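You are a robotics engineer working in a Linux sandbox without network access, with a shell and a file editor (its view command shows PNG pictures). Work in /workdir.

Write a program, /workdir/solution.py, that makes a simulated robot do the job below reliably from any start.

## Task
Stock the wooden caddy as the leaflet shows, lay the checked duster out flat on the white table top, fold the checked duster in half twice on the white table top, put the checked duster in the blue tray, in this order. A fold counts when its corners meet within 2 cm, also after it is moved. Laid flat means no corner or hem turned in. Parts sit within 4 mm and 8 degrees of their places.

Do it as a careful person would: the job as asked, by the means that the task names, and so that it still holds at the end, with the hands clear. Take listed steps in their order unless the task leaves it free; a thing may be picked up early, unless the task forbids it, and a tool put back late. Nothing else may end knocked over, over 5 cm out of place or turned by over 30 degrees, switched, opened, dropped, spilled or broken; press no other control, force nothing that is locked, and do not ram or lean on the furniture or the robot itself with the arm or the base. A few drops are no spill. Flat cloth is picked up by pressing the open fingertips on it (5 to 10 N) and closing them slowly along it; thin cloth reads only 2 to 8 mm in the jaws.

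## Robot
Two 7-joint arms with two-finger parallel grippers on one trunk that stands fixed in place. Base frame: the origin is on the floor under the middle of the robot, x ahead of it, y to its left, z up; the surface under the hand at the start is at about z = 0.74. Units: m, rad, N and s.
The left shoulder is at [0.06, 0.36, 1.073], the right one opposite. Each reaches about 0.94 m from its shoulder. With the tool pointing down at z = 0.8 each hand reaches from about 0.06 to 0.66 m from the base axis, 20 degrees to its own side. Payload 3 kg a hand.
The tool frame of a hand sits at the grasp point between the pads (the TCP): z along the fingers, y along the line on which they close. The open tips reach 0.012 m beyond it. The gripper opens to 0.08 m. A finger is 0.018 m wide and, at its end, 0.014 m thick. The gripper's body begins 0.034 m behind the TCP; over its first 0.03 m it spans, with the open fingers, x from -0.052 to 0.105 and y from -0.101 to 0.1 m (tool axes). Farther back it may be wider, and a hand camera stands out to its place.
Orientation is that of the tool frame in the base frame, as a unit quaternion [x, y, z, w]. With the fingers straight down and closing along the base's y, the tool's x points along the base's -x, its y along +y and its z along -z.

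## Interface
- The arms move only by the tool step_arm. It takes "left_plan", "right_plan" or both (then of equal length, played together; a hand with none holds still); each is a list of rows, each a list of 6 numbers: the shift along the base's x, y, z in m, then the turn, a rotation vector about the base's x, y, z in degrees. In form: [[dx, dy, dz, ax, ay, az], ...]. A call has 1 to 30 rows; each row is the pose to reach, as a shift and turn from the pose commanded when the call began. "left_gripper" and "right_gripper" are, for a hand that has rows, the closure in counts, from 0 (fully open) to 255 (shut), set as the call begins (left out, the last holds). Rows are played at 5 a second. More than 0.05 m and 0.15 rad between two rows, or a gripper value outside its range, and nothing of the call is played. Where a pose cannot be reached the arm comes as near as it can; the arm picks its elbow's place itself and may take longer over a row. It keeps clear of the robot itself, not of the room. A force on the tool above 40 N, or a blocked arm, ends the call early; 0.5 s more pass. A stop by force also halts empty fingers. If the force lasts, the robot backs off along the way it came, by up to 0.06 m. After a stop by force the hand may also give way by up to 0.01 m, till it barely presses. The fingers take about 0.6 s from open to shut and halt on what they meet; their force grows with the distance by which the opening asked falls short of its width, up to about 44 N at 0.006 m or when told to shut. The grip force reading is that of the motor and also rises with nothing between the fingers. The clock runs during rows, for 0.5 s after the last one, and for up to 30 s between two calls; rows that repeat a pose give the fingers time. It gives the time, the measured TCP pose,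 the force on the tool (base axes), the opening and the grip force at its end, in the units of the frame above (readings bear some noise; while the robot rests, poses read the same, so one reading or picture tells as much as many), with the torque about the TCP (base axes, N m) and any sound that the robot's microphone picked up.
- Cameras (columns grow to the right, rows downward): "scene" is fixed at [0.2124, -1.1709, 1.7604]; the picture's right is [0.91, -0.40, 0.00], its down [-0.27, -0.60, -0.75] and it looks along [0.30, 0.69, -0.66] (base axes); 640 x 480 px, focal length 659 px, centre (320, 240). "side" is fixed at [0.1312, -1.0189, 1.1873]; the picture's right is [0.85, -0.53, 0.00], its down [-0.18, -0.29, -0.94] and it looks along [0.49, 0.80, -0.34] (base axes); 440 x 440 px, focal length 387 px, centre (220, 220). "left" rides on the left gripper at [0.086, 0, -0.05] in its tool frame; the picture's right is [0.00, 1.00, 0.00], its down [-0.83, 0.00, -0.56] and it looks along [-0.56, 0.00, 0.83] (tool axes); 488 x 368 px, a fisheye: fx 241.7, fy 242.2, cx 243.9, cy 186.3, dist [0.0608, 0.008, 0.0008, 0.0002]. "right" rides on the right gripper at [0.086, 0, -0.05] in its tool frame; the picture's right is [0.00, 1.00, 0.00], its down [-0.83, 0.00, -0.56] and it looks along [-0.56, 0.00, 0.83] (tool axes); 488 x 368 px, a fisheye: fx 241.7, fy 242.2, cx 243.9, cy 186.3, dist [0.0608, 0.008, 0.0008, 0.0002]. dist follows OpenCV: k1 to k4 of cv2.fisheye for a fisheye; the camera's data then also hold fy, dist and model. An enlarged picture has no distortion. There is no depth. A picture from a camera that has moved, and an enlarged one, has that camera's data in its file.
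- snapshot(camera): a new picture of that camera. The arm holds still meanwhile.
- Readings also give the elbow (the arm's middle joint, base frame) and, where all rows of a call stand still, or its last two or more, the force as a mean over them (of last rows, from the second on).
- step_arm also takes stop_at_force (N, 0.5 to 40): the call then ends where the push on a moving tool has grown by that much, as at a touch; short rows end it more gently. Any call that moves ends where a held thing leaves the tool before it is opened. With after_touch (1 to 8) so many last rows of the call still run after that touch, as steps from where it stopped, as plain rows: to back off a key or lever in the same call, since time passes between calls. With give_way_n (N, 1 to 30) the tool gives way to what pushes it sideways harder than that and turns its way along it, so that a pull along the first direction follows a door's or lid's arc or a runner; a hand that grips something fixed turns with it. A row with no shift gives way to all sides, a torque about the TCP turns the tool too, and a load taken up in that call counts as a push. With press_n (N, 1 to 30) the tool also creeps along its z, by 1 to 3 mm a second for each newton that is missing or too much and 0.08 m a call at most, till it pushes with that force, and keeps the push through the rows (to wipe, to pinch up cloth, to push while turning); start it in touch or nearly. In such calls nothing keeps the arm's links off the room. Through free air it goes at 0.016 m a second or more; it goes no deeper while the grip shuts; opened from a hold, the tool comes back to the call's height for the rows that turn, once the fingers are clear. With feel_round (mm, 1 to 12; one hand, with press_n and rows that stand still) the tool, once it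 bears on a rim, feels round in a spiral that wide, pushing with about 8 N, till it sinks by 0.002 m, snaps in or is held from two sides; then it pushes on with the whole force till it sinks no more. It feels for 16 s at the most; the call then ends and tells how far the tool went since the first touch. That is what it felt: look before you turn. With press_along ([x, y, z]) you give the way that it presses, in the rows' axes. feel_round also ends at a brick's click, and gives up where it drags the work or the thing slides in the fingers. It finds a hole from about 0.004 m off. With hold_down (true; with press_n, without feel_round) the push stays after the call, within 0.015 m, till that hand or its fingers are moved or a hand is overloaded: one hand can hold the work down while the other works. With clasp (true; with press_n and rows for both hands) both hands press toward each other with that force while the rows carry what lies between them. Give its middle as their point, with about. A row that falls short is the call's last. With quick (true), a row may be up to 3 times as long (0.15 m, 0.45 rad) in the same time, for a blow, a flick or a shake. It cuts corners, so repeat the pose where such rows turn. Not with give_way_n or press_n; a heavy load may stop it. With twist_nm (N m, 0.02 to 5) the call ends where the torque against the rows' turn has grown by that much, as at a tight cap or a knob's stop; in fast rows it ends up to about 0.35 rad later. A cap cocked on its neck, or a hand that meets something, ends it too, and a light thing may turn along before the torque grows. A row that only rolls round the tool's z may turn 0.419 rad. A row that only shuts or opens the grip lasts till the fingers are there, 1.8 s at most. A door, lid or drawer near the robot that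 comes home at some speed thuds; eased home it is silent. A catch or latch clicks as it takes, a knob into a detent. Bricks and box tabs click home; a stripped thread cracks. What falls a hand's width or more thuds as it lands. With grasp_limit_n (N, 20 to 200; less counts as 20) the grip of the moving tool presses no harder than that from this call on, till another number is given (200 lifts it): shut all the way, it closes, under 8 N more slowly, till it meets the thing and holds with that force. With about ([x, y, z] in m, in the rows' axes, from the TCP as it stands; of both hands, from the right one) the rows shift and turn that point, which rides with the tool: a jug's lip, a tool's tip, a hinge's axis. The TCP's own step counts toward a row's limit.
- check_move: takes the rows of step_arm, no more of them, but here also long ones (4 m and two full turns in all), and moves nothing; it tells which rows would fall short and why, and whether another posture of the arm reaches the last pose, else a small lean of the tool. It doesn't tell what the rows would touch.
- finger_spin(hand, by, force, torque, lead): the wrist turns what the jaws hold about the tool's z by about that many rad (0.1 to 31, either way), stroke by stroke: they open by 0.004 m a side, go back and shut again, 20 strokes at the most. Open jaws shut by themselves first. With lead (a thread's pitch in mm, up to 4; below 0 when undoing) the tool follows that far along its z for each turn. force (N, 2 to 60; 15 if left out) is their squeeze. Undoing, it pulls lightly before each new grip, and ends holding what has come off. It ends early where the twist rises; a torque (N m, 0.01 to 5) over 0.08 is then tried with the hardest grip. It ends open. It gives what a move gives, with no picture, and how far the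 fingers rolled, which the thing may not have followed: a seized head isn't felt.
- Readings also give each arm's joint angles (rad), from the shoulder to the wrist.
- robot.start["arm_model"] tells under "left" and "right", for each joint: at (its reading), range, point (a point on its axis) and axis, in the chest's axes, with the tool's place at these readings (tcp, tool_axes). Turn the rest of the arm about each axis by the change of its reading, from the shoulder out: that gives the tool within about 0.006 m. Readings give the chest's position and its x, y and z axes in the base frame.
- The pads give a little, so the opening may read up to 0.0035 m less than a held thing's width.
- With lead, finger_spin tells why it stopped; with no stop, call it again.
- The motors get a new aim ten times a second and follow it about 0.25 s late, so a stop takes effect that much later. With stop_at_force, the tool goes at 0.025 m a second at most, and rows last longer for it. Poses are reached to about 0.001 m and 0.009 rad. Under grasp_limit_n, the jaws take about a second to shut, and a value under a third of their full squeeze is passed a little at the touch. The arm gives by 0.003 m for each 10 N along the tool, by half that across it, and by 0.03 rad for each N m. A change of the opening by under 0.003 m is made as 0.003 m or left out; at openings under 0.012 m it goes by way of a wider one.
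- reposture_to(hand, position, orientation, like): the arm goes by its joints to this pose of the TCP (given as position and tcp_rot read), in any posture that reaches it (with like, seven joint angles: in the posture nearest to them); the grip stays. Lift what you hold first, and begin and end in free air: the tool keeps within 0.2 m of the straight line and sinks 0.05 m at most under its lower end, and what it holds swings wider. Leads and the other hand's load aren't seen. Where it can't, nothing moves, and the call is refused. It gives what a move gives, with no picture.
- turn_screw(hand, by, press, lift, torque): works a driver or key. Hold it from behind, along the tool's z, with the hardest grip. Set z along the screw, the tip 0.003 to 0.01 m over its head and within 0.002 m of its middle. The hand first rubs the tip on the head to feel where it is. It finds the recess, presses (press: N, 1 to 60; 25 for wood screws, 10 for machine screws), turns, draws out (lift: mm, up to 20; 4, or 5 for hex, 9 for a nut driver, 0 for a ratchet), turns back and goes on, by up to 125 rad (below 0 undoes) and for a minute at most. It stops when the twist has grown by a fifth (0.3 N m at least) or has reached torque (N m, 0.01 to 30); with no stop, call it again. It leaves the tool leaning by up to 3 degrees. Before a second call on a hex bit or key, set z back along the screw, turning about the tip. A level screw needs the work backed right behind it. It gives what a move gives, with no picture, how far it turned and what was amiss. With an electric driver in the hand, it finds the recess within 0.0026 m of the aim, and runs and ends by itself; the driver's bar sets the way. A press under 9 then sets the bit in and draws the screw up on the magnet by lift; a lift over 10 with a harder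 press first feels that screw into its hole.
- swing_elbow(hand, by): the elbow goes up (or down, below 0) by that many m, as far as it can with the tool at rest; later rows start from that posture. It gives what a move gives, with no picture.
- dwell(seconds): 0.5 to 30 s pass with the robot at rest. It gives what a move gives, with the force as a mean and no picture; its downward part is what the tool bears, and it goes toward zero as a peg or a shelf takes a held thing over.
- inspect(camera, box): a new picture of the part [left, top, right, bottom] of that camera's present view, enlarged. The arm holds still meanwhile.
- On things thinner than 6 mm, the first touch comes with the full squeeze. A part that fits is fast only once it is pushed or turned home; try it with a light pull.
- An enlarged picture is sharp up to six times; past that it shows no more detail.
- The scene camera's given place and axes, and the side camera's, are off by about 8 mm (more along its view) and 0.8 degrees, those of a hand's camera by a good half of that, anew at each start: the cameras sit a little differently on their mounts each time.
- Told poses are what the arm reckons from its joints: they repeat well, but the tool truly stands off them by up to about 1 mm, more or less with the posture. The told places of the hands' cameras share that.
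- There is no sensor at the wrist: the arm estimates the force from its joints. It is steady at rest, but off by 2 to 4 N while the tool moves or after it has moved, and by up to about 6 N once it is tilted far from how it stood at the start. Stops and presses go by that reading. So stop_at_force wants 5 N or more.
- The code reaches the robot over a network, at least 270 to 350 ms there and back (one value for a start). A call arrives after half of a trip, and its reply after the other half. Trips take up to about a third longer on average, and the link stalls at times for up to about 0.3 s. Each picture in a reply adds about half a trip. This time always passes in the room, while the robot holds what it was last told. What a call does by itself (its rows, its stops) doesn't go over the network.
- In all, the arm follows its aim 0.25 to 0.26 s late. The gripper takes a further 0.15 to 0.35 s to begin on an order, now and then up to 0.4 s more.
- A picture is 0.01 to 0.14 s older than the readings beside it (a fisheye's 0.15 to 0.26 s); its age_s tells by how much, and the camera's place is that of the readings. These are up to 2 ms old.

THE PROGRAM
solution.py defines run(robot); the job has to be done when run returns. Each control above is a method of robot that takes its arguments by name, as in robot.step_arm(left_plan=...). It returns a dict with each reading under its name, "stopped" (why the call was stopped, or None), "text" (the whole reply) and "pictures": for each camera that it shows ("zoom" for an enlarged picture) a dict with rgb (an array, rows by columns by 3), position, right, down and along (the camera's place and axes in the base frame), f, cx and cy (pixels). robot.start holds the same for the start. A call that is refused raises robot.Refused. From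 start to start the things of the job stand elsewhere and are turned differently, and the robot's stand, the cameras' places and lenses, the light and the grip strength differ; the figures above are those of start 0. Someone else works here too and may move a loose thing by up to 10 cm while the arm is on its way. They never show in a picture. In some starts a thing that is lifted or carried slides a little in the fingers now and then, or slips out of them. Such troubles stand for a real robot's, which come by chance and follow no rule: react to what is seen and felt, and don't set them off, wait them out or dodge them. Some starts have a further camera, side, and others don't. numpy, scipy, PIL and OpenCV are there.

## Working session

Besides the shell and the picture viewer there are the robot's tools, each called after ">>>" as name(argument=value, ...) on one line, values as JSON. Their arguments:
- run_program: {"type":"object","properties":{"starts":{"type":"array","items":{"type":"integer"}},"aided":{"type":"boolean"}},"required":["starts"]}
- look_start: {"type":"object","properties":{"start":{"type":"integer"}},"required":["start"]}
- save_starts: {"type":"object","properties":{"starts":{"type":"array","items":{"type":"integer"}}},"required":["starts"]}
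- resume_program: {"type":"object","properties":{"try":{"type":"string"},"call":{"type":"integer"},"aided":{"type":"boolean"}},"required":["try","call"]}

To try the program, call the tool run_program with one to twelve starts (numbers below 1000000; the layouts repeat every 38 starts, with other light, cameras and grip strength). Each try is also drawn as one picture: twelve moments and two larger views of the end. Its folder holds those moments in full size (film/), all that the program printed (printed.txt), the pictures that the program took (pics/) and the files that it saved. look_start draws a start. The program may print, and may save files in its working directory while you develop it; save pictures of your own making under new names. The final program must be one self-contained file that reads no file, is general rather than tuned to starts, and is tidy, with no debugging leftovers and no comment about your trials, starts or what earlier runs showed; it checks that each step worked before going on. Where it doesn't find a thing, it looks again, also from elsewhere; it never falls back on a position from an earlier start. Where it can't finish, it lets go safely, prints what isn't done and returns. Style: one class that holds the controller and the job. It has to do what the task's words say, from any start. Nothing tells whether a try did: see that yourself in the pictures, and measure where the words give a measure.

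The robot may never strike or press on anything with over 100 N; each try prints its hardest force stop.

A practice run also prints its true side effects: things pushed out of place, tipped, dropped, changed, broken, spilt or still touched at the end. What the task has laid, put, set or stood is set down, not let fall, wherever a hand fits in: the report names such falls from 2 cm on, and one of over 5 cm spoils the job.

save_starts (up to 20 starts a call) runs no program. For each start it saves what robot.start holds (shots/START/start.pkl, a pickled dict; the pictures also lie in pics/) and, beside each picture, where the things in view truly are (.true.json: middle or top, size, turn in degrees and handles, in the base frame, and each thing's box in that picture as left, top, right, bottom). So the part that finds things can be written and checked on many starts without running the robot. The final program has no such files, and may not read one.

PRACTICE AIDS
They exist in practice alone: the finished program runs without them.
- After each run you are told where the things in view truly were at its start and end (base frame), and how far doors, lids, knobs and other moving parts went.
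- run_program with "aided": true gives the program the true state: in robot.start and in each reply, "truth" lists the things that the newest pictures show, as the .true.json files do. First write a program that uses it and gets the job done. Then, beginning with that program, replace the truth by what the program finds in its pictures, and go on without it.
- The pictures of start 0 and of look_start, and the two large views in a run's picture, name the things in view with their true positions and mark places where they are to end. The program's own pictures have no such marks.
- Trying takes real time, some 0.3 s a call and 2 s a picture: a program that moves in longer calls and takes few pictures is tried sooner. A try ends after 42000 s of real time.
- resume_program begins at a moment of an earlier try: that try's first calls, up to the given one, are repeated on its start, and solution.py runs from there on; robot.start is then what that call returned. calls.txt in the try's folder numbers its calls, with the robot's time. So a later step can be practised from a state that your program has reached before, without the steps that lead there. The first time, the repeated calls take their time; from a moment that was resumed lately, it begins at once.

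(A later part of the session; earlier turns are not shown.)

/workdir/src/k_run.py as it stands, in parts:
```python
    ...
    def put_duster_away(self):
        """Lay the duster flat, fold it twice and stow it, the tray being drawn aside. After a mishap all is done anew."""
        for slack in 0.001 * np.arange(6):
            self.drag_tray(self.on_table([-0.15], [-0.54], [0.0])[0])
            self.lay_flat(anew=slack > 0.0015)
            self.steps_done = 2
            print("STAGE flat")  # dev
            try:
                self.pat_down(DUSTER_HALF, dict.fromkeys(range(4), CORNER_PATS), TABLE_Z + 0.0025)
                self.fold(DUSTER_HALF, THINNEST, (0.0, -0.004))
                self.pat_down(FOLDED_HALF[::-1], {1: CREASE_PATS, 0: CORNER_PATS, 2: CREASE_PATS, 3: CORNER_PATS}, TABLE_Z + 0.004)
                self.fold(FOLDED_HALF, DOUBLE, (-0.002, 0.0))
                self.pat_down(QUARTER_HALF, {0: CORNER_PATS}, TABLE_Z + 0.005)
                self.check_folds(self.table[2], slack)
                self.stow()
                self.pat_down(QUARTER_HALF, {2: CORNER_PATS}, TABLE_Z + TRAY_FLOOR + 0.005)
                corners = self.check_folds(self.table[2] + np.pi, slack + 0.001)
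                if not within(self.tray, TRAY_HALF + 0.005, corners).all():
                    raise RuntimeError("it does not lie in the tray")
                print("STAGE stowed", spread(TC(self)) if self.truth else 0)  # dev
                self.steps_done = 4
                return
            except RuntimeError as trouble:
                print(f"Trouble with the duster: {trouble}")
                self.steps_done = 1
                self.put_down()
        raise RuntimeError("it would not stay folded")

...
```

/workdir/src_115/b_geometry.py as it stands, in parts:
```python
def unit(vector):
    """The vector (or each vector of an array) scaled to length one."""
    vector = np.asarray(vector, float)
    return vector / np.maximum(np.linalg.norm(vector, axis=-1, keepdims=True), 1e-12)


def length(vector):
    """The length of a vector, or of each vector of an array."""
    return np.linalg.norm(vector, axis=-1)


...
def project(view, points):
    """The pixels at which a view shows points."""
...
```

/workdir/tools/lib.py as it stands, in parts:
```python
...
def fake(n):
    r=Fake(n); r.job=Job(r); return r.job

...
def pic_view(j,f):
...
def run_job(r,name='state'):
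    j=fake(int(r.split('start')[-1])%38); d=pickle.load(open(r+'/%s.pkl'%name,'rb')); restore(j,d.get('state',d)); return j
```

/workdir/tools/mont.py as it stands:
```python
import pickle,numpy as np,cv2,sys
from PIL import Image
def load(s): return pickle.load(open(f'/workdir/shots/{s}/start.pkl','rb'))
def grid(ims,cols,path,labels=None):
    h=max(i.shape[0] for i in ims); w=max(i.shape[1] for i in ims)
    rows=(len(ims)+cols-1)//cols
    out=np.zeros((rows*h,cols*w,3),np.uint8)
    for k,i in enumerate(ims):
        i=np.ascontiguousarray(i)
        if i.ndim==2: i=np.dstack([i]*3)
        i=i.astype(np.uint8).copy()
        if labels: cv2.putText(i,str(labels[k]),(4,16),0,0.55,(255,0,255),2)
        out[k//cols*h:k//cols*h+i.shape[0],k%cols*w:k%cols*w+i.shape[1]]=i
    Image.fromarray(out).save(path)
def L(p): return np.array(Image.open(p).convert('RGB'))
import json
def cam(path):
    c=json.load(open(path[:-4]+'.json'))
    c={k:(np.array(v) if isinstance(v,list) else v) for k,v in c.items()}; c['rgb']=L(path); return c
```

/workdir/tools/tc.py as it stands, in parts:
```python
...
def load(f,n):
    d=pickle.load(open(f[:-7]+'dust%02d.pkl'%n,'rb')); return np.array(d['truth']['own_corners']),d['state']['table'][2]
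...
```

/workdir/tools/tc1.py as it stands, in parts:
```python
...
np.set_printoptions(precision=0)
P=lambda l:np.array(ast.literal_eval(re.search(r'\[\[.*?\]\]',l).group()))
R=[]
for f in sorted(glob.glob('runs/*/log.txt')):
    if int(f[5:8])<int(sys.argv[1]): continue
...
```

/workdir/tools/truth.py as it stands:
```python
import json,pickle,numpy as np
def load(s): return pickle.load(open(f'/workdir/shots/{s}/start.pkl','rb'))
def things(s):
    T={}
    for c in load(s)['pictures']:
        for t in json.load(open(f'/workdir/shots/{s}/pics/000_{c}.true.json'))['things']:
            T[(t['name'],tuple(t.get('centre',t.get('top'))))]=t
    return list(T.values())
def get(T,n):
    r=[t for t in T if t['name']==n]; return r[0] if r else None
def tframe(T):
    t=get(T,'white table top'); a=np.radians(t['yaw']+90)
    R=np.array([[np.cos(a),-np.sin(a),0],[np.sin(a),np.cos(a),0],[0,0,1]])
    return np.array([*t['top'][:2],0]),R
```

View /workdir/view/a.png

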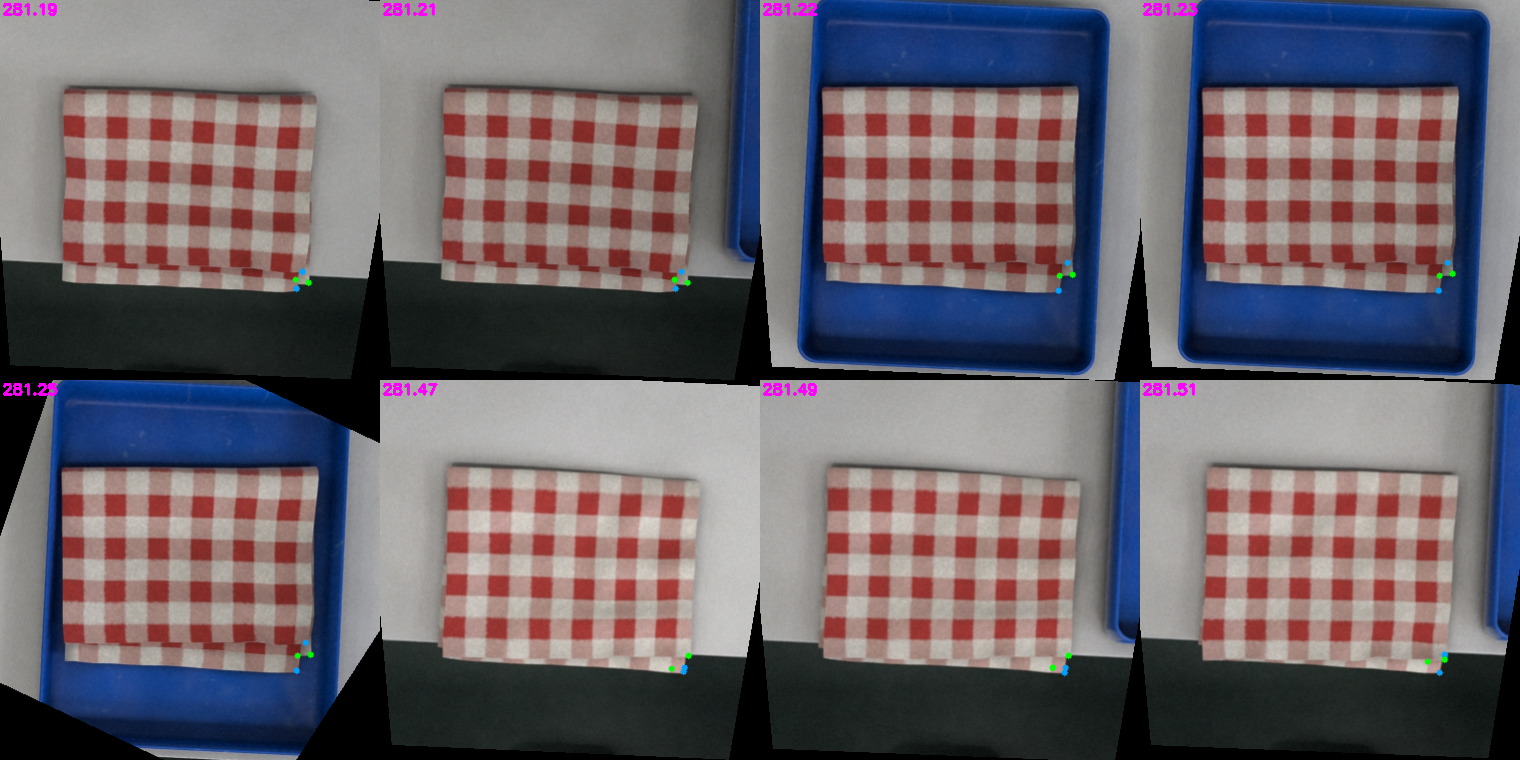

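```bash
cd /workdir/tools && ls ../runs/118_start281/pics | grep "png" | sort -n | tail -45 | tr '\n' ' '; sed -n '1000,1016p' ../runs/118_start281/calls.txt | tr '\n' ';'
```

```text
932_zoom.png 966_right.png 967_zoom.png 981_right.png 982_zoom.png 994_zoom.png 995_zoom.png 998_left.png 999_right.png 1001_zoom.png 1002_zoom.png 1008_right.png 1009_zoom.png 1019_right.png 1020_zoom.png 1023_right.png 1024_zoom.png 1036_left.png 1037_zoom.png 1047_left.png 1048_zoom.png 1058_right.png 1060_right.png 1061_zoom.png 1071_left.png 1072_zoom.png 1082_zoom.png 1083_zoom.png 1090_left.png 1091_zoom.png 1100_left.png 1101_zoom.png 1112_zoom.png 1113_zoom.png 1120_left.png 1121_zoom.png 1130_left.png 1131_zoom.png 1141_zoom.png 1142_zoom.png 1156_right.png 1159_left.png 1160_zoom.png 1176_right.png 1177_zoom.png 1000 2396.2 s inspect;1001 2400.6 s reposture_to;1002 2404.2 s reposture_to;1003 2406.4 s step_arm;1004 2409.6 s step_arm;1005 2411.0 s step_arm;1006 2412.5 s step_arm;1007 2413.9 s step_arm;1008 2415.3 s step_arm;1009 2416.9 s step_arm;1010 2417.3 s inspect;1011 2417.9 s inspect;1012 2419.4 s step_arm;1013 2422.2 s step_arm;1014 2423.9 s step_arm;1015 2425.8 s step_arm;1016 2429.6 s reposture_to;
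```

```bash
cd /workdir/tools && python3 - <<'E'
from mont import *
F=['1082','1112','1141','1083','1113','1142']
ims=[cv2.resize(L(f'../runs/118_start281/pics/{f}_zoom.png'),(420,420)) for f in F]
grid(ims,3,'../view/a.png',F)
E
```

```text
(no output)
```

View /workdir/view/a.png

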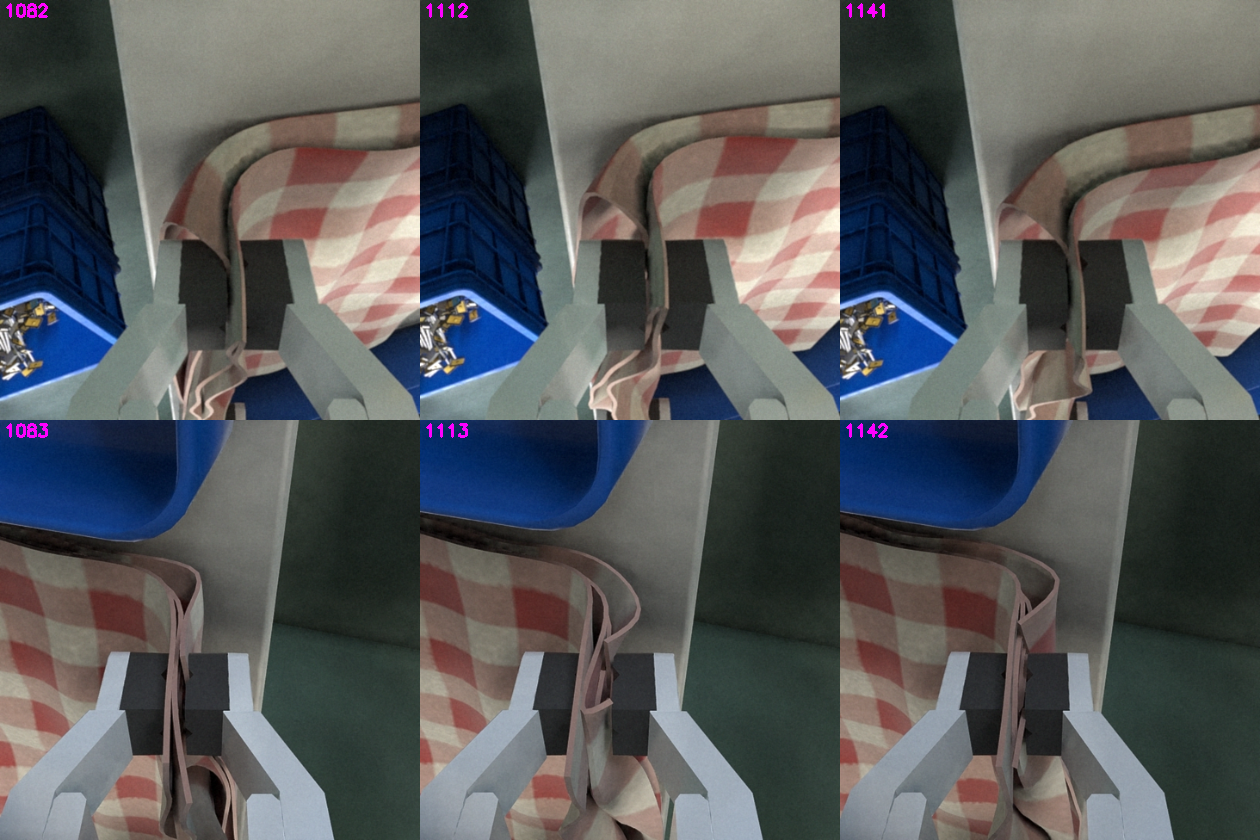

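```bash
cd /workdir && cat > tools/st.py <<'E'
# st.py MINRUN: stow hooks, corners in layer order: overhang, z at start, z at shut, widths
import sys,re,ast,glob,pickle,numpy as np
P=lambda l:np.array(ast.literal_eval(re.search(r'\[\[.*?\]\]',l).group()))
for f in sorted(glob.glob('runs/*/log.txt')):
    if int(f[5:8])<int(sys.argv[1]): continue
    k=None
    for l in open(f):
        if l.startswith('  P start'): S=P(l); k=S[:,0].max()<100; o=np.argsort(S[:,2])
        if l.startswith('  P shut') and k:
            X=P(l); print('\n'+f[5:17].replace('start',''),'over',-S[o,0],'z',S[o,2],'shut z',X[o,2],'x',X[o,0],re.findall(r'w([0-9.]+)',l),end=' ')
        if k and l.startswith(('Trouble','STAGE stowed')): print(l.strip()[:21],end=' ')
print()
E
python3 tools/st.py 112
```

```text
112_191 over [12 13 11  5] z [0 5 7 9] shut z [30 39 38 37] x [17 15 16 18] ['4.2', '4.2'] STAGE stowed 0.010488 
112_241 over [12 11 13  8] z [0 2 3 7] shut z [36 41 47 48] x [15 14 14 14] ['3.0', '4.2'] Trouble hook missed 
112_241 over [13 14 16 15] z [-3 -1  0  6] shut z [40 43 48 60] x [14 14 12 14] ['4.2', '4.6'] STAGE stowed 0.010440 
112_266 over [11 14  8  5] z [0 1 2 5] shut z [ 1 32 31 33] x [-1 16 17 18] ['4.1', '3.7'] STAGE stowed 0.208127 
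112_268 over [10 11 -2 11] z [-2  1 12 20] shut z [39 29 33 46] x [14 17 17 15] ['3.8', '3.5'] Trouble hook missed 
112_268 over [14 14  1 14] z [-3 -2 11 14] shut z [43 35 36 48] x [13 15 17 13] ['4.2', '3.8'] STAGE stowed 0.022045 
112_269 over [11 13 11  5] z [1 3 3 8] shut z [32 42 41 40] x [17 15 16 17] ['4.1', '4.4'] STAGE stowed 0.012449 
112_270 over [ 6 14 14  0] z [-12   1   3  10] shut z [20 46 54 48] x [19 12  8 16] ['3.9', '5.9'] STAGE stowed 0.026645 
112_271 over [15 17 14 11] z [-2  6  7  9] shut z [32 37 38 39] x [16 16 16 17] ['4.1', '4.1'] STAGE stowed 0.006403 
112_272 over [13 15  4  3] z [1 2 3 8] shut z [31 42 36 39] x [16 14 17 17] ['4.3', '4.3'] STAGE stowed 0.014899 
112_273 over [ 6 10 14  8] z [-2  4  7  8] shut z [23 31 39 33] x [19 19 15 18] ['4.2', '4.2'] STAGE stowed 0.019339 
114_268 over [ 4  5 13 -2] z [ 4  6 12 19] shut z [29 34 45 38] x [16 16 14 17] ['4.2', '3.8'] STAGE stowed 0.020149 
118_252 over [ 6  9 11  7] z [1 2 5 7] shut z [ 1 27 31 33] x [ 2 18 17 17] ['3.8', '3.5'] Trouble hook missed 
118_252 over [15 12 15 12] z [1 1 4 7] shut z [40 29 46 54] x [14 17 15 15] ['3.8', '5.4'] STAGE stowed 0.019390 
118_266 over [ 8 15  7  5] z [1 2 3 9] shut z [30 44 45 47] x [16 14 13 14] ['4.1', '4.4'] STAGE stowed 0.013964 
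118_267 over [14 12 14  4] z [-5 -2  3 13] shut z [17 20 52 50] x [20 19 10 16] ['4.2', '5.3'] STAGE stowed 0.017320 
118_270 over [ 4 13 -2 -3] z [2 3 5 7] shut z [35 50 39 41] x [15 13 17 17] ['4.7', '4.3'] STAGE stowed 0.019104 
118_274 over [10 13 11  9] z [ 0  1  8 10] shut z [17 31 57 58] x [19 16  9 20] ['6.0', '5.1'] STAGE stowed 0.009273 
118_275 over [ 3  8 15  8] z [1 3 4 8] shut z [28 37 46 44] x [18 16 14 16] ['3.7', '4.0'] STAGE stowed 0.013190 
118_278 over [10 11  8  0] z [1 3 6 8] shut z [28 33 36 31] x [17 17 17 18] ['4.1', '4.1'] STAGE stowed 0.010954 
118_279 over [ 6 12 11 13] z [4 7 8 8] shut z [29 41 46 45] x [16 13 13 13] ['7.3', '4.0'] STAGE stowed 0.013928 
118_280 over [ 9 12 15 10] z [1 2 7 8] shut z [30 38 45 44] x [17 16 15 16] ['4.0', '4.0'] STAGE stowed 0.009899 
118_281 over [ 6 12  4 -3] z [2 3 5 6] shut z [30 41 36 33] x [17 14 16 18] ['4.2', '4.2'] Trouble with the dust Trouble repinch Trouble repinch 
118_281 over [11 12 15  1] z [ 1  2  2 10] shut z [29 24 54 50] x [18 19  8 14] ['3.4', '4.2'] Trouble hook missed 
118_281 over [ 9 17  2  6] z [-8 -1  1 15] shut z [25 37 27 53] x [18 13 17 17] ['3.4', '7.2'] Trouble hook missed 
118_281 over [ 5 -2 18 11] z [ 1  5  6 19] shut z [22 20 49 52] x [20 19 13 15] ['3.0', '4.2'] Trouble hook missed Trouble with the dust 
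```

```bash
cd /workdir && grep -n "blue" runs/118_start267/log.txt | cut -c1-200 | head; python3 - <<'E'
import pickle
for f in ('stocked','state'):
    d=pickle.load(open(f'/workdir/runs/118_start267/{f}.pkl','rb')); print(f,list(d)[:12])
E
cat dev/f5.py; ls runs/118_start267/film
```

```text
177:  plan left blue plan_seating 0.0 0.036
188:  MOVED blue terminal pot [0.752, 0.139, 0.786] [0.752, 0.139, 0.771] -80.0 -80.0 tilt 0
290:  MOVED blue tray [0.64, -0.532, 0.757] [0.491, -0.631, 0.758] -87.0 -100.0 tilt 0
704:  MOVED blue tray [0.491, -0.631, 0.757] [0.506, -0.259, 0.758] -100.0 -100.0 tilt 0
774:  MOVED blue tray [0.503, -0.259, 0.758] [0.641, -0.533, 0.758] -99.0 -87.0 tilt 0
stocked ['table', 'tray', 'leaflet', 'caddy', 'heap', 'duster', 'home', 'mount', 'gains', 'rest', 'arms', 'loose']
state ['table', 'tray', 'leaflet', 'caddy', 'heap', 'duster', 'home', 'mount', 'gains', 'rest', 'arms', 'loose']
class Enough(BaseException): pass
def run(robot):
    job=setup(robot); note=job.note_duster; job.rounds=30; job.draw=0
    def counted(*a):
        note(*a)
        if time.time()-job.t0>3600 and not job.folded or job.ndust>70: job.drag_tray=lambda g:None; raise Enough
    job.note_duster=counted
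    try:
        try: job.stock_caddy(); print('STAGE stocked',job.ncall)
        except RuntimeError as e: print('STAGE stock FAILED',e); dump('stocked',state(job)); raise Enough
        dump('stocked',state(job))
        job.tidy_duster()
        for h in HANDS: job.park(h)
    except Enough: pass
    except Exception: traceback.print_exc(file=sys.stdout)
    dump('state',state(job))
00_0s.png
01_46s.png
02_83s.png
03_139s.png
04_219s.png
05_316s.png
06_461s.png
07_604s.png
08_756s.png
09_940s.png
10_1098s.png
11_1328s.png
```

```bash
cd /workdir && sed -n 177,300p runs/118_start267/log.txt | grep -v "snap\|insp" | cut -c1-170 | head -75; cd tools; python3 - <<'E'
from lib import *
import json,re
F=sorted(glob.glob('../runs/118_start267/pics/*_left.png'),key=lambda f:int(re.findall(r'(\d+)_left',f)[0]))
out=[]
for f in F:
    c=json.load(open(f[:-4]+'.json')); p=np.array(c['position']); d=np.array([0.752,0.139,0.79])-p
    if length(d)<0.45 and unit(d)@c['along']>0.75: out.append(f.split('/')[-1][:-9])
print(out)
E
```

```text
  plan left blue plan_seating 0.0 0.036
#144 269.4/311 repo  l n0 p[0.5884, 0.213, 0.8791] f[-0.4, -0.3, -0.4] w0.0465 dq 0.01 
#146 271.5/313 step  l n3 p[0.5888, 0.2132, 0.8116] f[0.7, 1.2, 0.8] w0.0465  
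#147 273.8/314 step  l n7 p[0.589, 0.2131, 0.7813] f[-0.4, 1.2, 0.8] w0.0465  stop_at_force 
#148 276.0/315 step  l n1 p[0.5889, 0.2132, 0.7813] f[-0.4, 1.3, 0.7] w0.0353  
#149 277.9/317 step  l n5 p[0.5881, 0.2133, 0.8788] f[-1.2, 1.9, 0.2] w0.0353  
#150 281.2/320 repo  l n0 p[0.7532, 0.1399, 0.8793] f[-0.7, 1.5, -0.1] w0.0353 dq 0.01 
  held [ 0.1903 -0.2612] 0.82 [-0.2997 -0.1914 -0.084 ] [ 1.3861 -2.2431] 0.73
#152 283.9/323 step  l n6 p[0.7517, 0.1399, 0.803] f[0.2, 0.2, -0.6] w0.0353  
  MOVED blue terminal pot [0.752, 0.139, 0.786] [0.752, 0.139, 0.771] -80.0 -80.0 tilt 0
#153 285.5/325 step  l n4 p[0.7517, 0.14, 0.7877] f[-0.2, 0.3, 0.1] w0.0353  stop_at_force 
  left [-0.8085  0.1443  0.4007] 0.0
#154 286.8/327 step  l n1 p[0.7517, 0.14, 0.7878] f[-0.1, 0.2, 0.7] w0.0473  
#155 288.5/328 step  l n4 p[0.752, 0.1398, 0.8799] f[-0.5, 0.5, -0.4] w0.0473  
  sits [-0.7148  0.2252] 0.55 1.0
  plan left amber plan_seating 0.0 0.054
#157 294.9/338 repo  l n0 p[0.5185, 0.108, 0.8602] f[0.4, 1.5, -0.4] w0.0473 dq 0.06 
#159 297.3/341 step  l n3 p[0.5196, 0.1078, 0.7904] f[-1.0, 1.2, 1.5] w0.0655  
#160 299.6/342 step  l n7 p[0.5194, 0.1084, 0.7603] f[-1.6, -0.1, -0.1] w0.0655  stop_at_force 
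#161 301.3/343 step  l n1 p[0.5194, 0.1084, 0.7605] f[-1.5, -0.1, -0.3] w0.0532  
#162 303.1/345 step  l n5 p[0.5193, 0.1087, 0.8601] f[-0.8, 1.2, 0.3] w0.0532  
#163 306.4/349 repo  l n0 p[0.8036, 0.3143, 0.8604] f[-1.6, 0.7, 1.3] w0.0528 dq 0.01 
  held [-0.0824 -0.1425] 0.56 [ 0.4874 -0.0999 -0.8347] [0.0924 0.0834] 0.74
#165 308.7/352 step  l n3 p[0.8036, 0.3134, 0.8452] f[-1.3, 1.1, 0.8] w0.0528  
#166 312.0/355 step  l n12 p[0.8034, 0.3136, 0.7896] f[-0.6, 0.2, -0.6] w0.0528  stop_at_force 
  left [-0.3914 -0.1554 11.1006] 0.01100000000000001
#167 313.4/357 step  l n1 p[0.8034, 0.3136, 0.7892] f[-0.6, 0.3, -0.4] w0.0651  
#168 315.1/358 step  l n4 p[0.803, 0.3136, 0.8805] f[-0.7, 0.4, 0.2] w0.0651  
  sits [-0.3504  0.0428] 0.3875 1.0
  plan left amber plan_seating 0.0 0.054
#170 318.8/361 repo  l n0 p[0.5827, 0.4064, 0.8597] f[0.5, 0.7, 1.0] w0.0651 dq 0.01 
#172 321.1/363 step  l n3 p[0.583, 0.4067, 0.7903] f[-0.4, 1.3, 0.1] w0.0651  
#173 323.3/364 step  l n7 p[0.583, 0.4064, 0.7606] f[-1.0, 1.1, 1.3] w0.0651  stop_at_force 
#174 325.0/366 step  l n1 p[0.583, 0.4064, 0.7605] f[-1.0, 1.1, 1.1] w0.0518  
#175 326.8/368 step  l n5 p[0.5823, 0.4067, 0.8596] f[-0.8, 0.8, -1.1] w0.0518  
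#176 330.1/372 repo  l n0 p[0.8039, 0.3132, 0.8603] f[-1.8, 1.6, 1.1] w0.0518 dq 0.02 
  held [0.9965 0.5318] 0.71 [0.6534 0.5259 0.287 ] [ 0.399  -0.2323] 0.68
#178 332.2/375 step  l n3 p[0.8035, 0.3136, 0.8445] f[-0.9, 1.0, -1.0] w0.0518  
#179 335.1/378 step  l n10 p[0.8039, 0.3138, 0.7978] f[-0.5, 0.5, -0.3] w0.0518  stop_at_force 
  left [0.1902 0.0809 0.2947] 0.0
#180 336.3/379 step  l n1 p[0.8039, 0.3139, 0.7976] f[-0.7, 0.4, 0.0] w0.0648  
#181 337.7/380 step  l n3 p[0.8035, 0.3135, 0.8805] f[-0.7, 1.1, -0.5] w0.0648  
  sits [ 0.3094 -0.6239] 0.425 1.0
  plan left amber plan_seating 14.323944878270593 0.053999999999999986
#183 341.2/384 repo  l n0 p[0.8744, 0.3994, 0.8598] f[-0.9, 0.3, 0.0] w0.0648 dq 0.01 
#185 343.4/386 step  l n3 p[0.8748, 0.3992, 0.7905] f[0.1, 0.4, -0.6] w0.0648  
#186 345.7/387 step  l n7 p[0.8751, 0.399, 0.7607] f[-0.5, 1.2, 2.0] w0.0648  stop_at_force 
#187 347.5/388 step  l n1 p[0.875, 0.399, 0.7606] f[-0.2, 1.2, 1.9] w0.0532  
#188 349.4/390 step  l n5 p[0.8752, 0.3994, 0.8591] f[1.0, 1.9, -0.3] w0.0532  
#189 351.0/392 repo  l n0 p[0.8743, 0.3998, 0.9289] f[0.3, 1.3, 0.0] w0.0532 dq 0.01 
#190 352.9/394 repo  l n0 p[0.8036, 0.3135, 0.8668] f[0.0, 1.9, 0.3] w0.0532 dq 0.00 
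  held [0.3762 0.3646] 0.83 [ 0.5524  0.3453 -0.2095] [0.0614 0.1075] 0.8
#192 357.1/399 repo  l n0 p[0.3751, 0.4576, 1.0398] f[-0.9, 0.3, 0.9] w0.0532 dq 0.01 
#193 359.1/401 repo  r n0 p[0.5145, -0.4725, 1.0373] f[-0.8, -1.4, 0.0] w0.0801 dq 0.03 
#195 361.7/404 repo  r n0 p[0.5686, -0.1463, 1.0374] f[-0.1, -0.5, 1.0] w0.0801 dq 0.01 
#197 365.1/408 repo  r n0 p[0.3325, -0.5467, 1.0398] f[-0.3, -0.3, -0.3] w0.0801 dq 0.02 
#198 368.0/411 repo  l n0 p[0.6133, 0.118, 1.0379] f[-0.3, 1.1, -0.7] w0.0532 dq 0.03 
#200 371.1/415 repo  l n0 p[0.6568, 0.3735, 1.0379] f[-0.8, 0.4, 0.1] w0.0532 dq 0.01 
#202 376.8/424 repo  l n0 p[0.8017, 0.3147, 0.8671] f[-0.9, 0.0, 0.2] w0.0532 dq 0.02 
  held [ 0.1607 -0.2249] 0.78 [ 0.1051 -0.2254 -0.0448] [0.2464 0.0652] 0.79
#204 379.1/427 step  l n3 p[0.8035, 0.321, 0.8442] f[-0.7, 1.1, 1.1] w0.0532  
#205 380.7/430 step  l n6 p[0.8045, 0.3202, 0.8403] f[-0.4, 0.6, 0.9] w0.0532  stop_at_force stopped in row 3 (left hand): the force on the tool changed by as much as was
  left [ 0.6029 -0.4719 23.6994] 0.0
#206 386.8/455 step  l n3 p[0.8038, 0.3159, 0.8165] f[-1.4, 1.5, 0.3] w0.0532  press_n feel_round stopped in row 3 (left hand): it sank and bears again, or is held from t
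#207 387.8/461 step  l n1 p[0.8039, 0.3162, 0.8165] f[-1.2, 1.6, -0.1] w0.0532  stop_at_force 
  left [ 0.1006 -4.2852 -0.0965] 0.0
#208 389.1/467 step  l n1 p[0.8039, 0.3162, 0.8165] f[-1.1, 1.7, -0.3] w0.0651  
#209 390.5/468 step  l n3 p[0.8039, 0.3164, 0.88] f[-0.3, 0.7, -0.4] w0.0651  
  sits [-0.3923 -5.062 ] 0.4875 1.0
Trouble with the amber tape roll: it does not sit in its place
  TRUTH [([0.803, 0.316, 0.767], 0), ([0.803, 0.316, 0.786], 0), ([0.804, 0.316, 0.805], 0)]
#212 392.7/470 step  l n1 p[0.804, 0.3163, 0.8798] f[-0.5, 0.7, -0.3] w0.0651  
#213 394.1/471 step  l n1 p[0.804, 0.3163, 0.8798] f[-0.4, 0.8, -0.3] w0.0801  
#214 396.2/472 repo  l n0 p[0.7753, 0.3212, 0.9817] f[0.3, 1.3, 0.8] w0.0801 dq 0.01 
  stray spot [0.8487 0.3161 0.768 ] 0.25541365299424723
['000', '005', '010', '013', '015', '018', '048', '051', '096', '102', '112', '119', '161', '168', '173', '176', '182', '188', '202', '211', '217', '235', '238', '253', '258']
```

```bash
cd /workdir && sed -n 177,300p runs/118_start267/log.txt | grep -v "snap\|insp" | cut -c1-170 | sed -n 76,90p; cd tools; python3 - <<'E'
from lib import *
import json,re
F=['161','168','173','176','182','188','196','202','211','217','235','258']
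import os
F=[f for f in sorted({int(x.split('_')[0]) for x in os.listdir('../runs/118_start267/pics') if x.endswith('left.png')}) if 170<f<262]
print(F)
ims=[L(f'../runs/118_start267/pics/{f:03d}_left.png')[:330,40:450] for f in F]
grid(ims[:16],4,'../view/a.png',F)
E
```

```text
#216 398.7/475 repo  l n0 p[0.8342, 0.3104, 0.9004] f[-0.2, 0.4, -0.2] w0.0801 dq 0.01 
#219 402.8/478 repo  l n0 p[0.7883, 0.3717, 0.9231] f[0.0, 1.0, 0.1] w0.0801 dq 0.01 
#222 408.4/483 repo  l n0 p[0.8231, 0.2393, 0.9225] f[-0.1, -1.7, 1.2] w0.0801 dq 0.03 
  STRAY TRUTH [([0.803, 0.316, 0.767], 0), ([0.803, 0.316, 0.786], 0), ([0.804, 0.316, 0.805], 0)]
  stray [0.8051 0.3172 0.8052] [-0.1348 -0.0403 -0.9901] [0.8035 0.783  0.7815 0.7753]
STAGE stocked 224
#225 413.8/487 repo  l n0 p[0.3745, 0.4572, 1.0402] f[-1.1, -0.1, -0.1] w0.0801 dq 0.01 
#226 417.0/489 repo  r n0 p[0.6519, -0.5332, 1.0271] f[-0.4, -0.3, 0.8] w0.0801 dq 0.03 
#228 420.1/492 repo  r n0 p[0.6451, -0.6479, 0.8469] f[-0.3, -1.0, 0.7] w0.0801 dq 0.01 
#229 422.2/493 step  r n3 p[0.646, -0.6485, 0.7972] f[-0.3, 0.5, 1.5] w0.0399  
#230 424.5/494 step  r n7 p[0.646, -0.6481, 0.7669] f[0.0, -0.6, 0.4] w0.0399  stop_at_force 
#231 426.0/495 step  r n1 p[0.646, -0.6479, 0.767] f[0.1, -0.1, 0.6] w0.0032  
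  MOVED blue tray [0.64, -0.532, 0.757] [0.491, -0.631, 0.758] -87.0 -100.0 tilt 0
#232 428.8/498 step  r n10 p[0.4713, -0.7459, 0.7664] f[-0.4, 0.0, -0.4] w0.0032  
#233 430.4/500 step  r n1 p[0.4723, -0.7449, 0.7677] f[-0.8, -0.1, -0.5] w0.0399  
[173, 176, 182, 188, 190, 197, 202, 205, 211, 217, 219, 227, 235, 238, 240, 247, 253, 255, 258, 261]Traceback (most recent call last):
  File "<stdin>", line 8, in <module>
  File "<string>", line 253, in grid
    output = tuple(x.copy() for x in output)
    output = tuple(x.copy() for x in output)
                   ~~~~~~^^
numpy._core._exceptions._ArrayMemoryError: Unable to allocate 6.29 GiB for an array with shape (6494400, 1, 1, 20) and data type <U13
```

View /workdir/view/a.png

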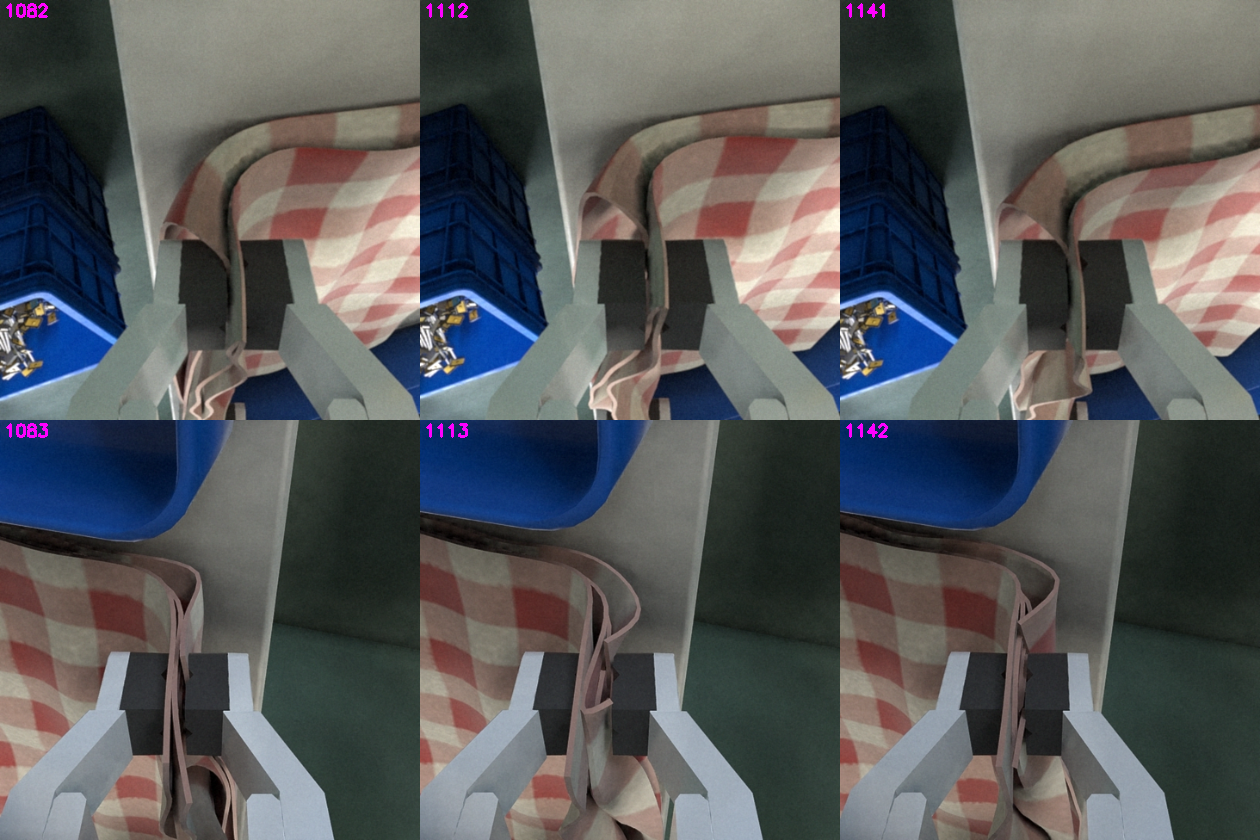

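```bash
cd /workdir/tools; python3 - <<'E'
from mont import *
F=[173,176,182,188,202,211,217,235,238,253,258,261]
ims=[L(f'../runs/118_start267/pics/{f:03d}_left.png')[:300,60:430] for f in F]
grid(ims,4,'../view/a.png',F)
E
```

```text
(no output)
```

View /workdir/view/a.png

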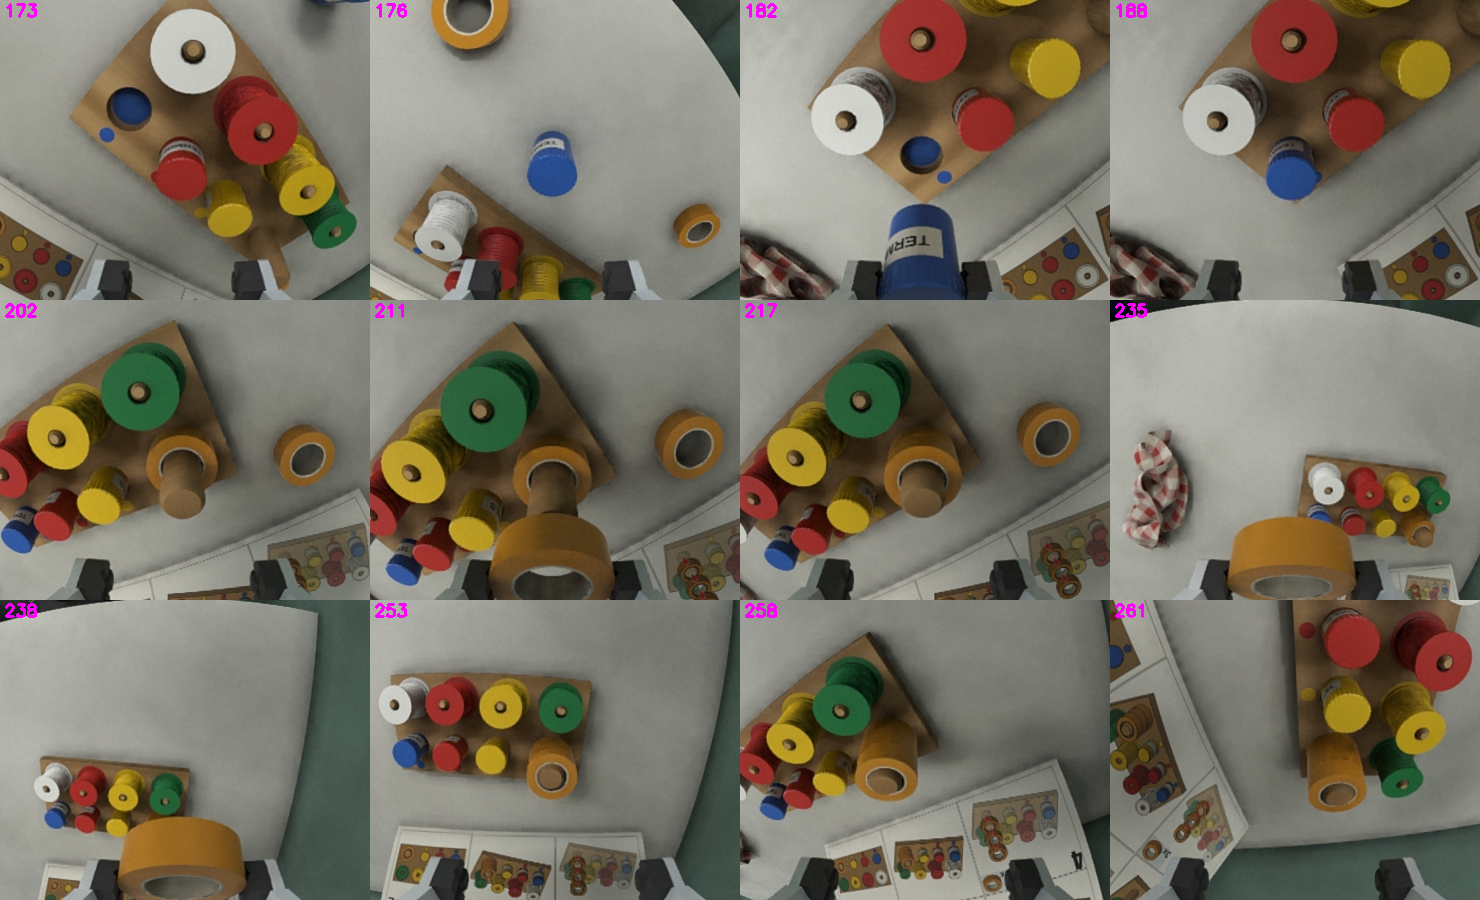

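```bash
cd /workdir/tools; sed -n 60,80p lib.py; python3 - <<'E'
from lib import *
import json,re,os
j=fake(0); ims=[];lab=[]
P=np.array([0.755,0.141,0.78])
for f in sorted(glob.glob('../runs/118_start267/pics/*_left.png')+glob.glob('../runs/118_start267/pics/*_right.png'),key=lambda f:int(os.path.basename(f).split('_')[0])):
    n=int(os.path.basename(f).split('_')[0])
    if n<250: continue
    v=pic_view(j,f); p=project(v,P)
    if np.isfinite(p).all() and 10<p[0]<478 and 10<p[1]<358:
        im=np.pad(L(f),((50,50),(50,50),(0,0))); x,y=p.astype(int); ims.append(cv2.resize(im[y:y+100,x:x+100],(230,230),interpolation=cv2.INTER_CUBIC)); lab.append(n)
print(lab); montage(ims[:24],6,'../view/a.png',lab)
E
grep -n "act \|lay \|Trouble" ../runs/118_start267/log.txt | cut -c1-150
```

```text
    p=json.load(open(f[:-4]+'.json')); p['rgb']=L(f); cam=f.split('_')[-1][:-4]
    if cam in HANDS:
        told=rigid(np.transpose([p[a] for a in ('right','down','along')]),p['position']); s=j.robot.start; q=s['pictures'][cam]
        t0=rigid(np.transpose([q[a] for a in ('right','down','along')]),q['position']); T=told@np.linalg.inv(t0)@rigid(Rotation.from_quat(s[cam+'_tcp_rot']).as_matrix(),s[cam+'_position'])
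        j.readings[cam+'_position']=T[:3,3]; j.readings[cam+'_tcp_rot']=Rotation.from_matrix(T[:3,:3]).as_quat()
        j.readings[cam+'_joint angles']=j.trace(cam,T[None,None],np.zeros(1))[0][0,0]; j.readings[OTHER[cam]+'_joint angles']=j.rest[OTHER[cam]]
    return j.view_of(p,cam)
def run_job(r,name='state'):
    j=fake(int(r.split('start')[-1])%38); d=pickle.load(open(r+'/%s.pkl'%name,'rb')); restore(j,d.get('state',d)); return j
120:Trouble with the yellow pot: stopped in row 5 (left hand): the held thing left the tool; the commanded pose is now the measured one
263:Trouble with the amber tape roll: it does not sit in its place
302:  lay 0.62 right [ 0.5487 -0.3978 -1.563 ] on inf 0.1
303:  act tr
323:  lay 1.13 left right [ 0.7383 -0.1864 -0.1668] in inf 0.6
324:  act H1.0 [ 0.7383 -0.1864 -0.1668]
349:  lay 1.28 left right [ 0.7744 -0.1113 -0.1668] in inf 0.1
350:  act H1.1 [ 0.7744 -0.1113 -0.1668]
384:  lay 1.09 left right [ 0.7366 -0.1658 -0.1668] in inf 0.5
385:  act H1.2 [ 0.7366 -0.1658 -0.1668]
410:  lay 0.43 left right [ 0.3535 -0.1419  2.9748] out inf 0.5
411:  act W3.0 [ 0.3535 -0.1419  2.9748]
435:  act slTraceback (most recent call last):
  File "<stdin>", line 8, in <module>
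  File "/workdir/tools/lib.py", line 65, in pic_view
    j.readings[cam+'_joint angles']=j.trace(cam,T[None,None],np.zeros(1))[0][0,0]; j.readings[OTHER[cam]+'_joint angles']=j.rest[OTHER[cam]]
                                                                                                                          ~~~~~~^^^^^^^^^^^^
KeyError: 'right'
```

```bash
cd /workdir/tools; cat > spot.py <<'E'
# spot.py RUN FIRSTPIC x y z : crops of all hand pictures that show a point
from lib import *
import os
r='../runs/'+sys.argv[1]; j=run_job(r); ims=[];lab=[]
P=np.array(sys.argv[3:6],float)
for f in sorted(glob.glob(r+'/pics/*_left.png')+glob.glob(r+'/pics/*_right.png'),key=lambda f:int(os.path.basename(f).split('_')[0])):
    n=int(os.path.basename(f).split('_')[0])
    if n<int(sys.argv[2]): continue
    v=pic_view(j,f); p=project(v,P)
    if np.isfinite(p).all() and 10<p[0]<478 and 10<p[1]<358:
        im=np.pad(L(f),((60,60),(60,60),(0,0))); x,y=p.astype(int); ims.append(cv2.resize(im[y:y+120,x:x+120],(280,280),interpolation=cv2.INTER_CUBIC)); lab.append(n)
    if len(ims)>=15: break
print(lab); montage(ims,5,'../view/a.png',lab)
E
python3 spot.py 118_start267 250 0.755 0.141 0.78
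```

```text
[253, 258, 278, 295, 315, 338, 340, 343, 345, 366, 387, 401, 404, 437, 453]
```

View /workdir/view/a.png

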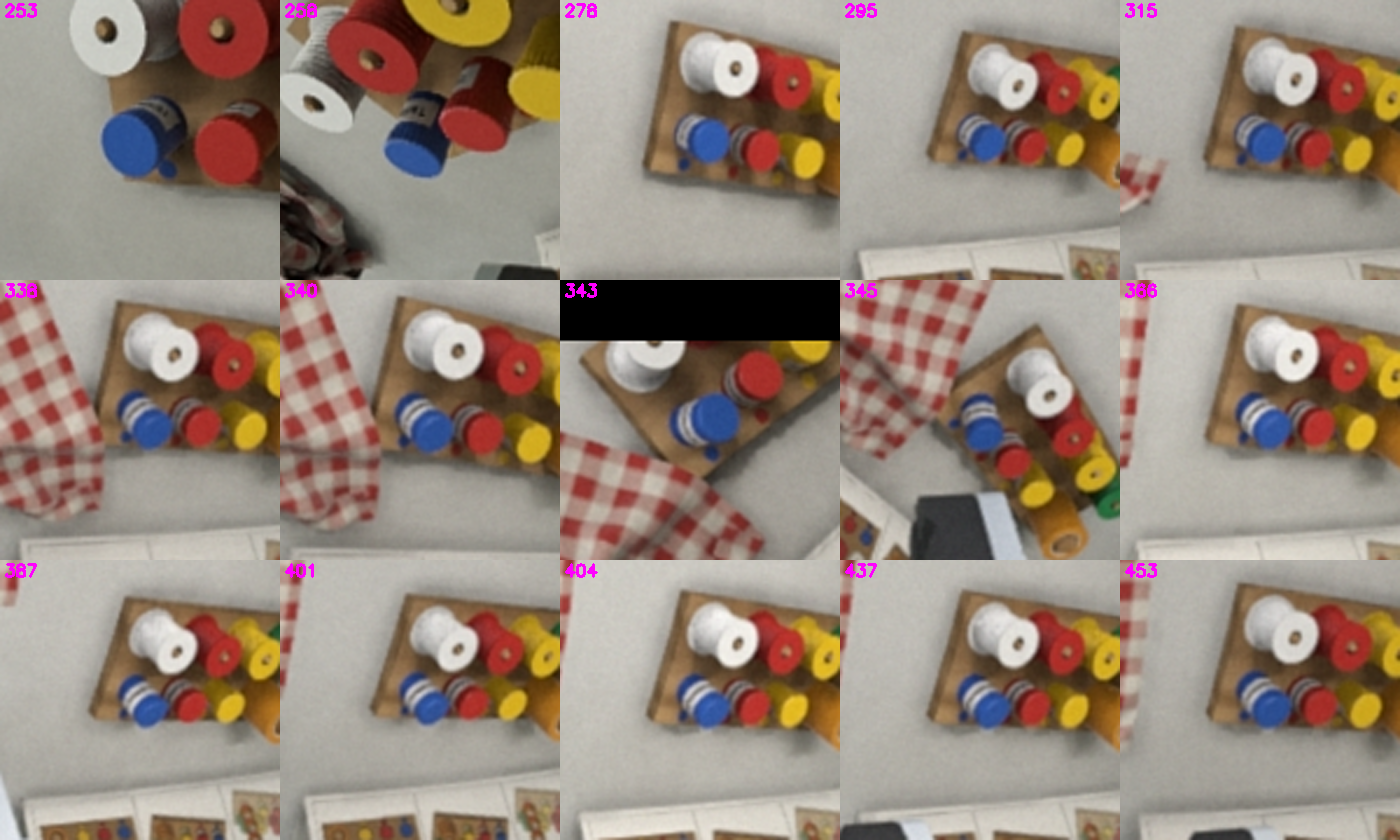

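```bash
cd /workdir && grep -n "led along" src/c_control.py
```

```text
141:        Where the robot refuses that, the tool is led along the same way row by row.
```

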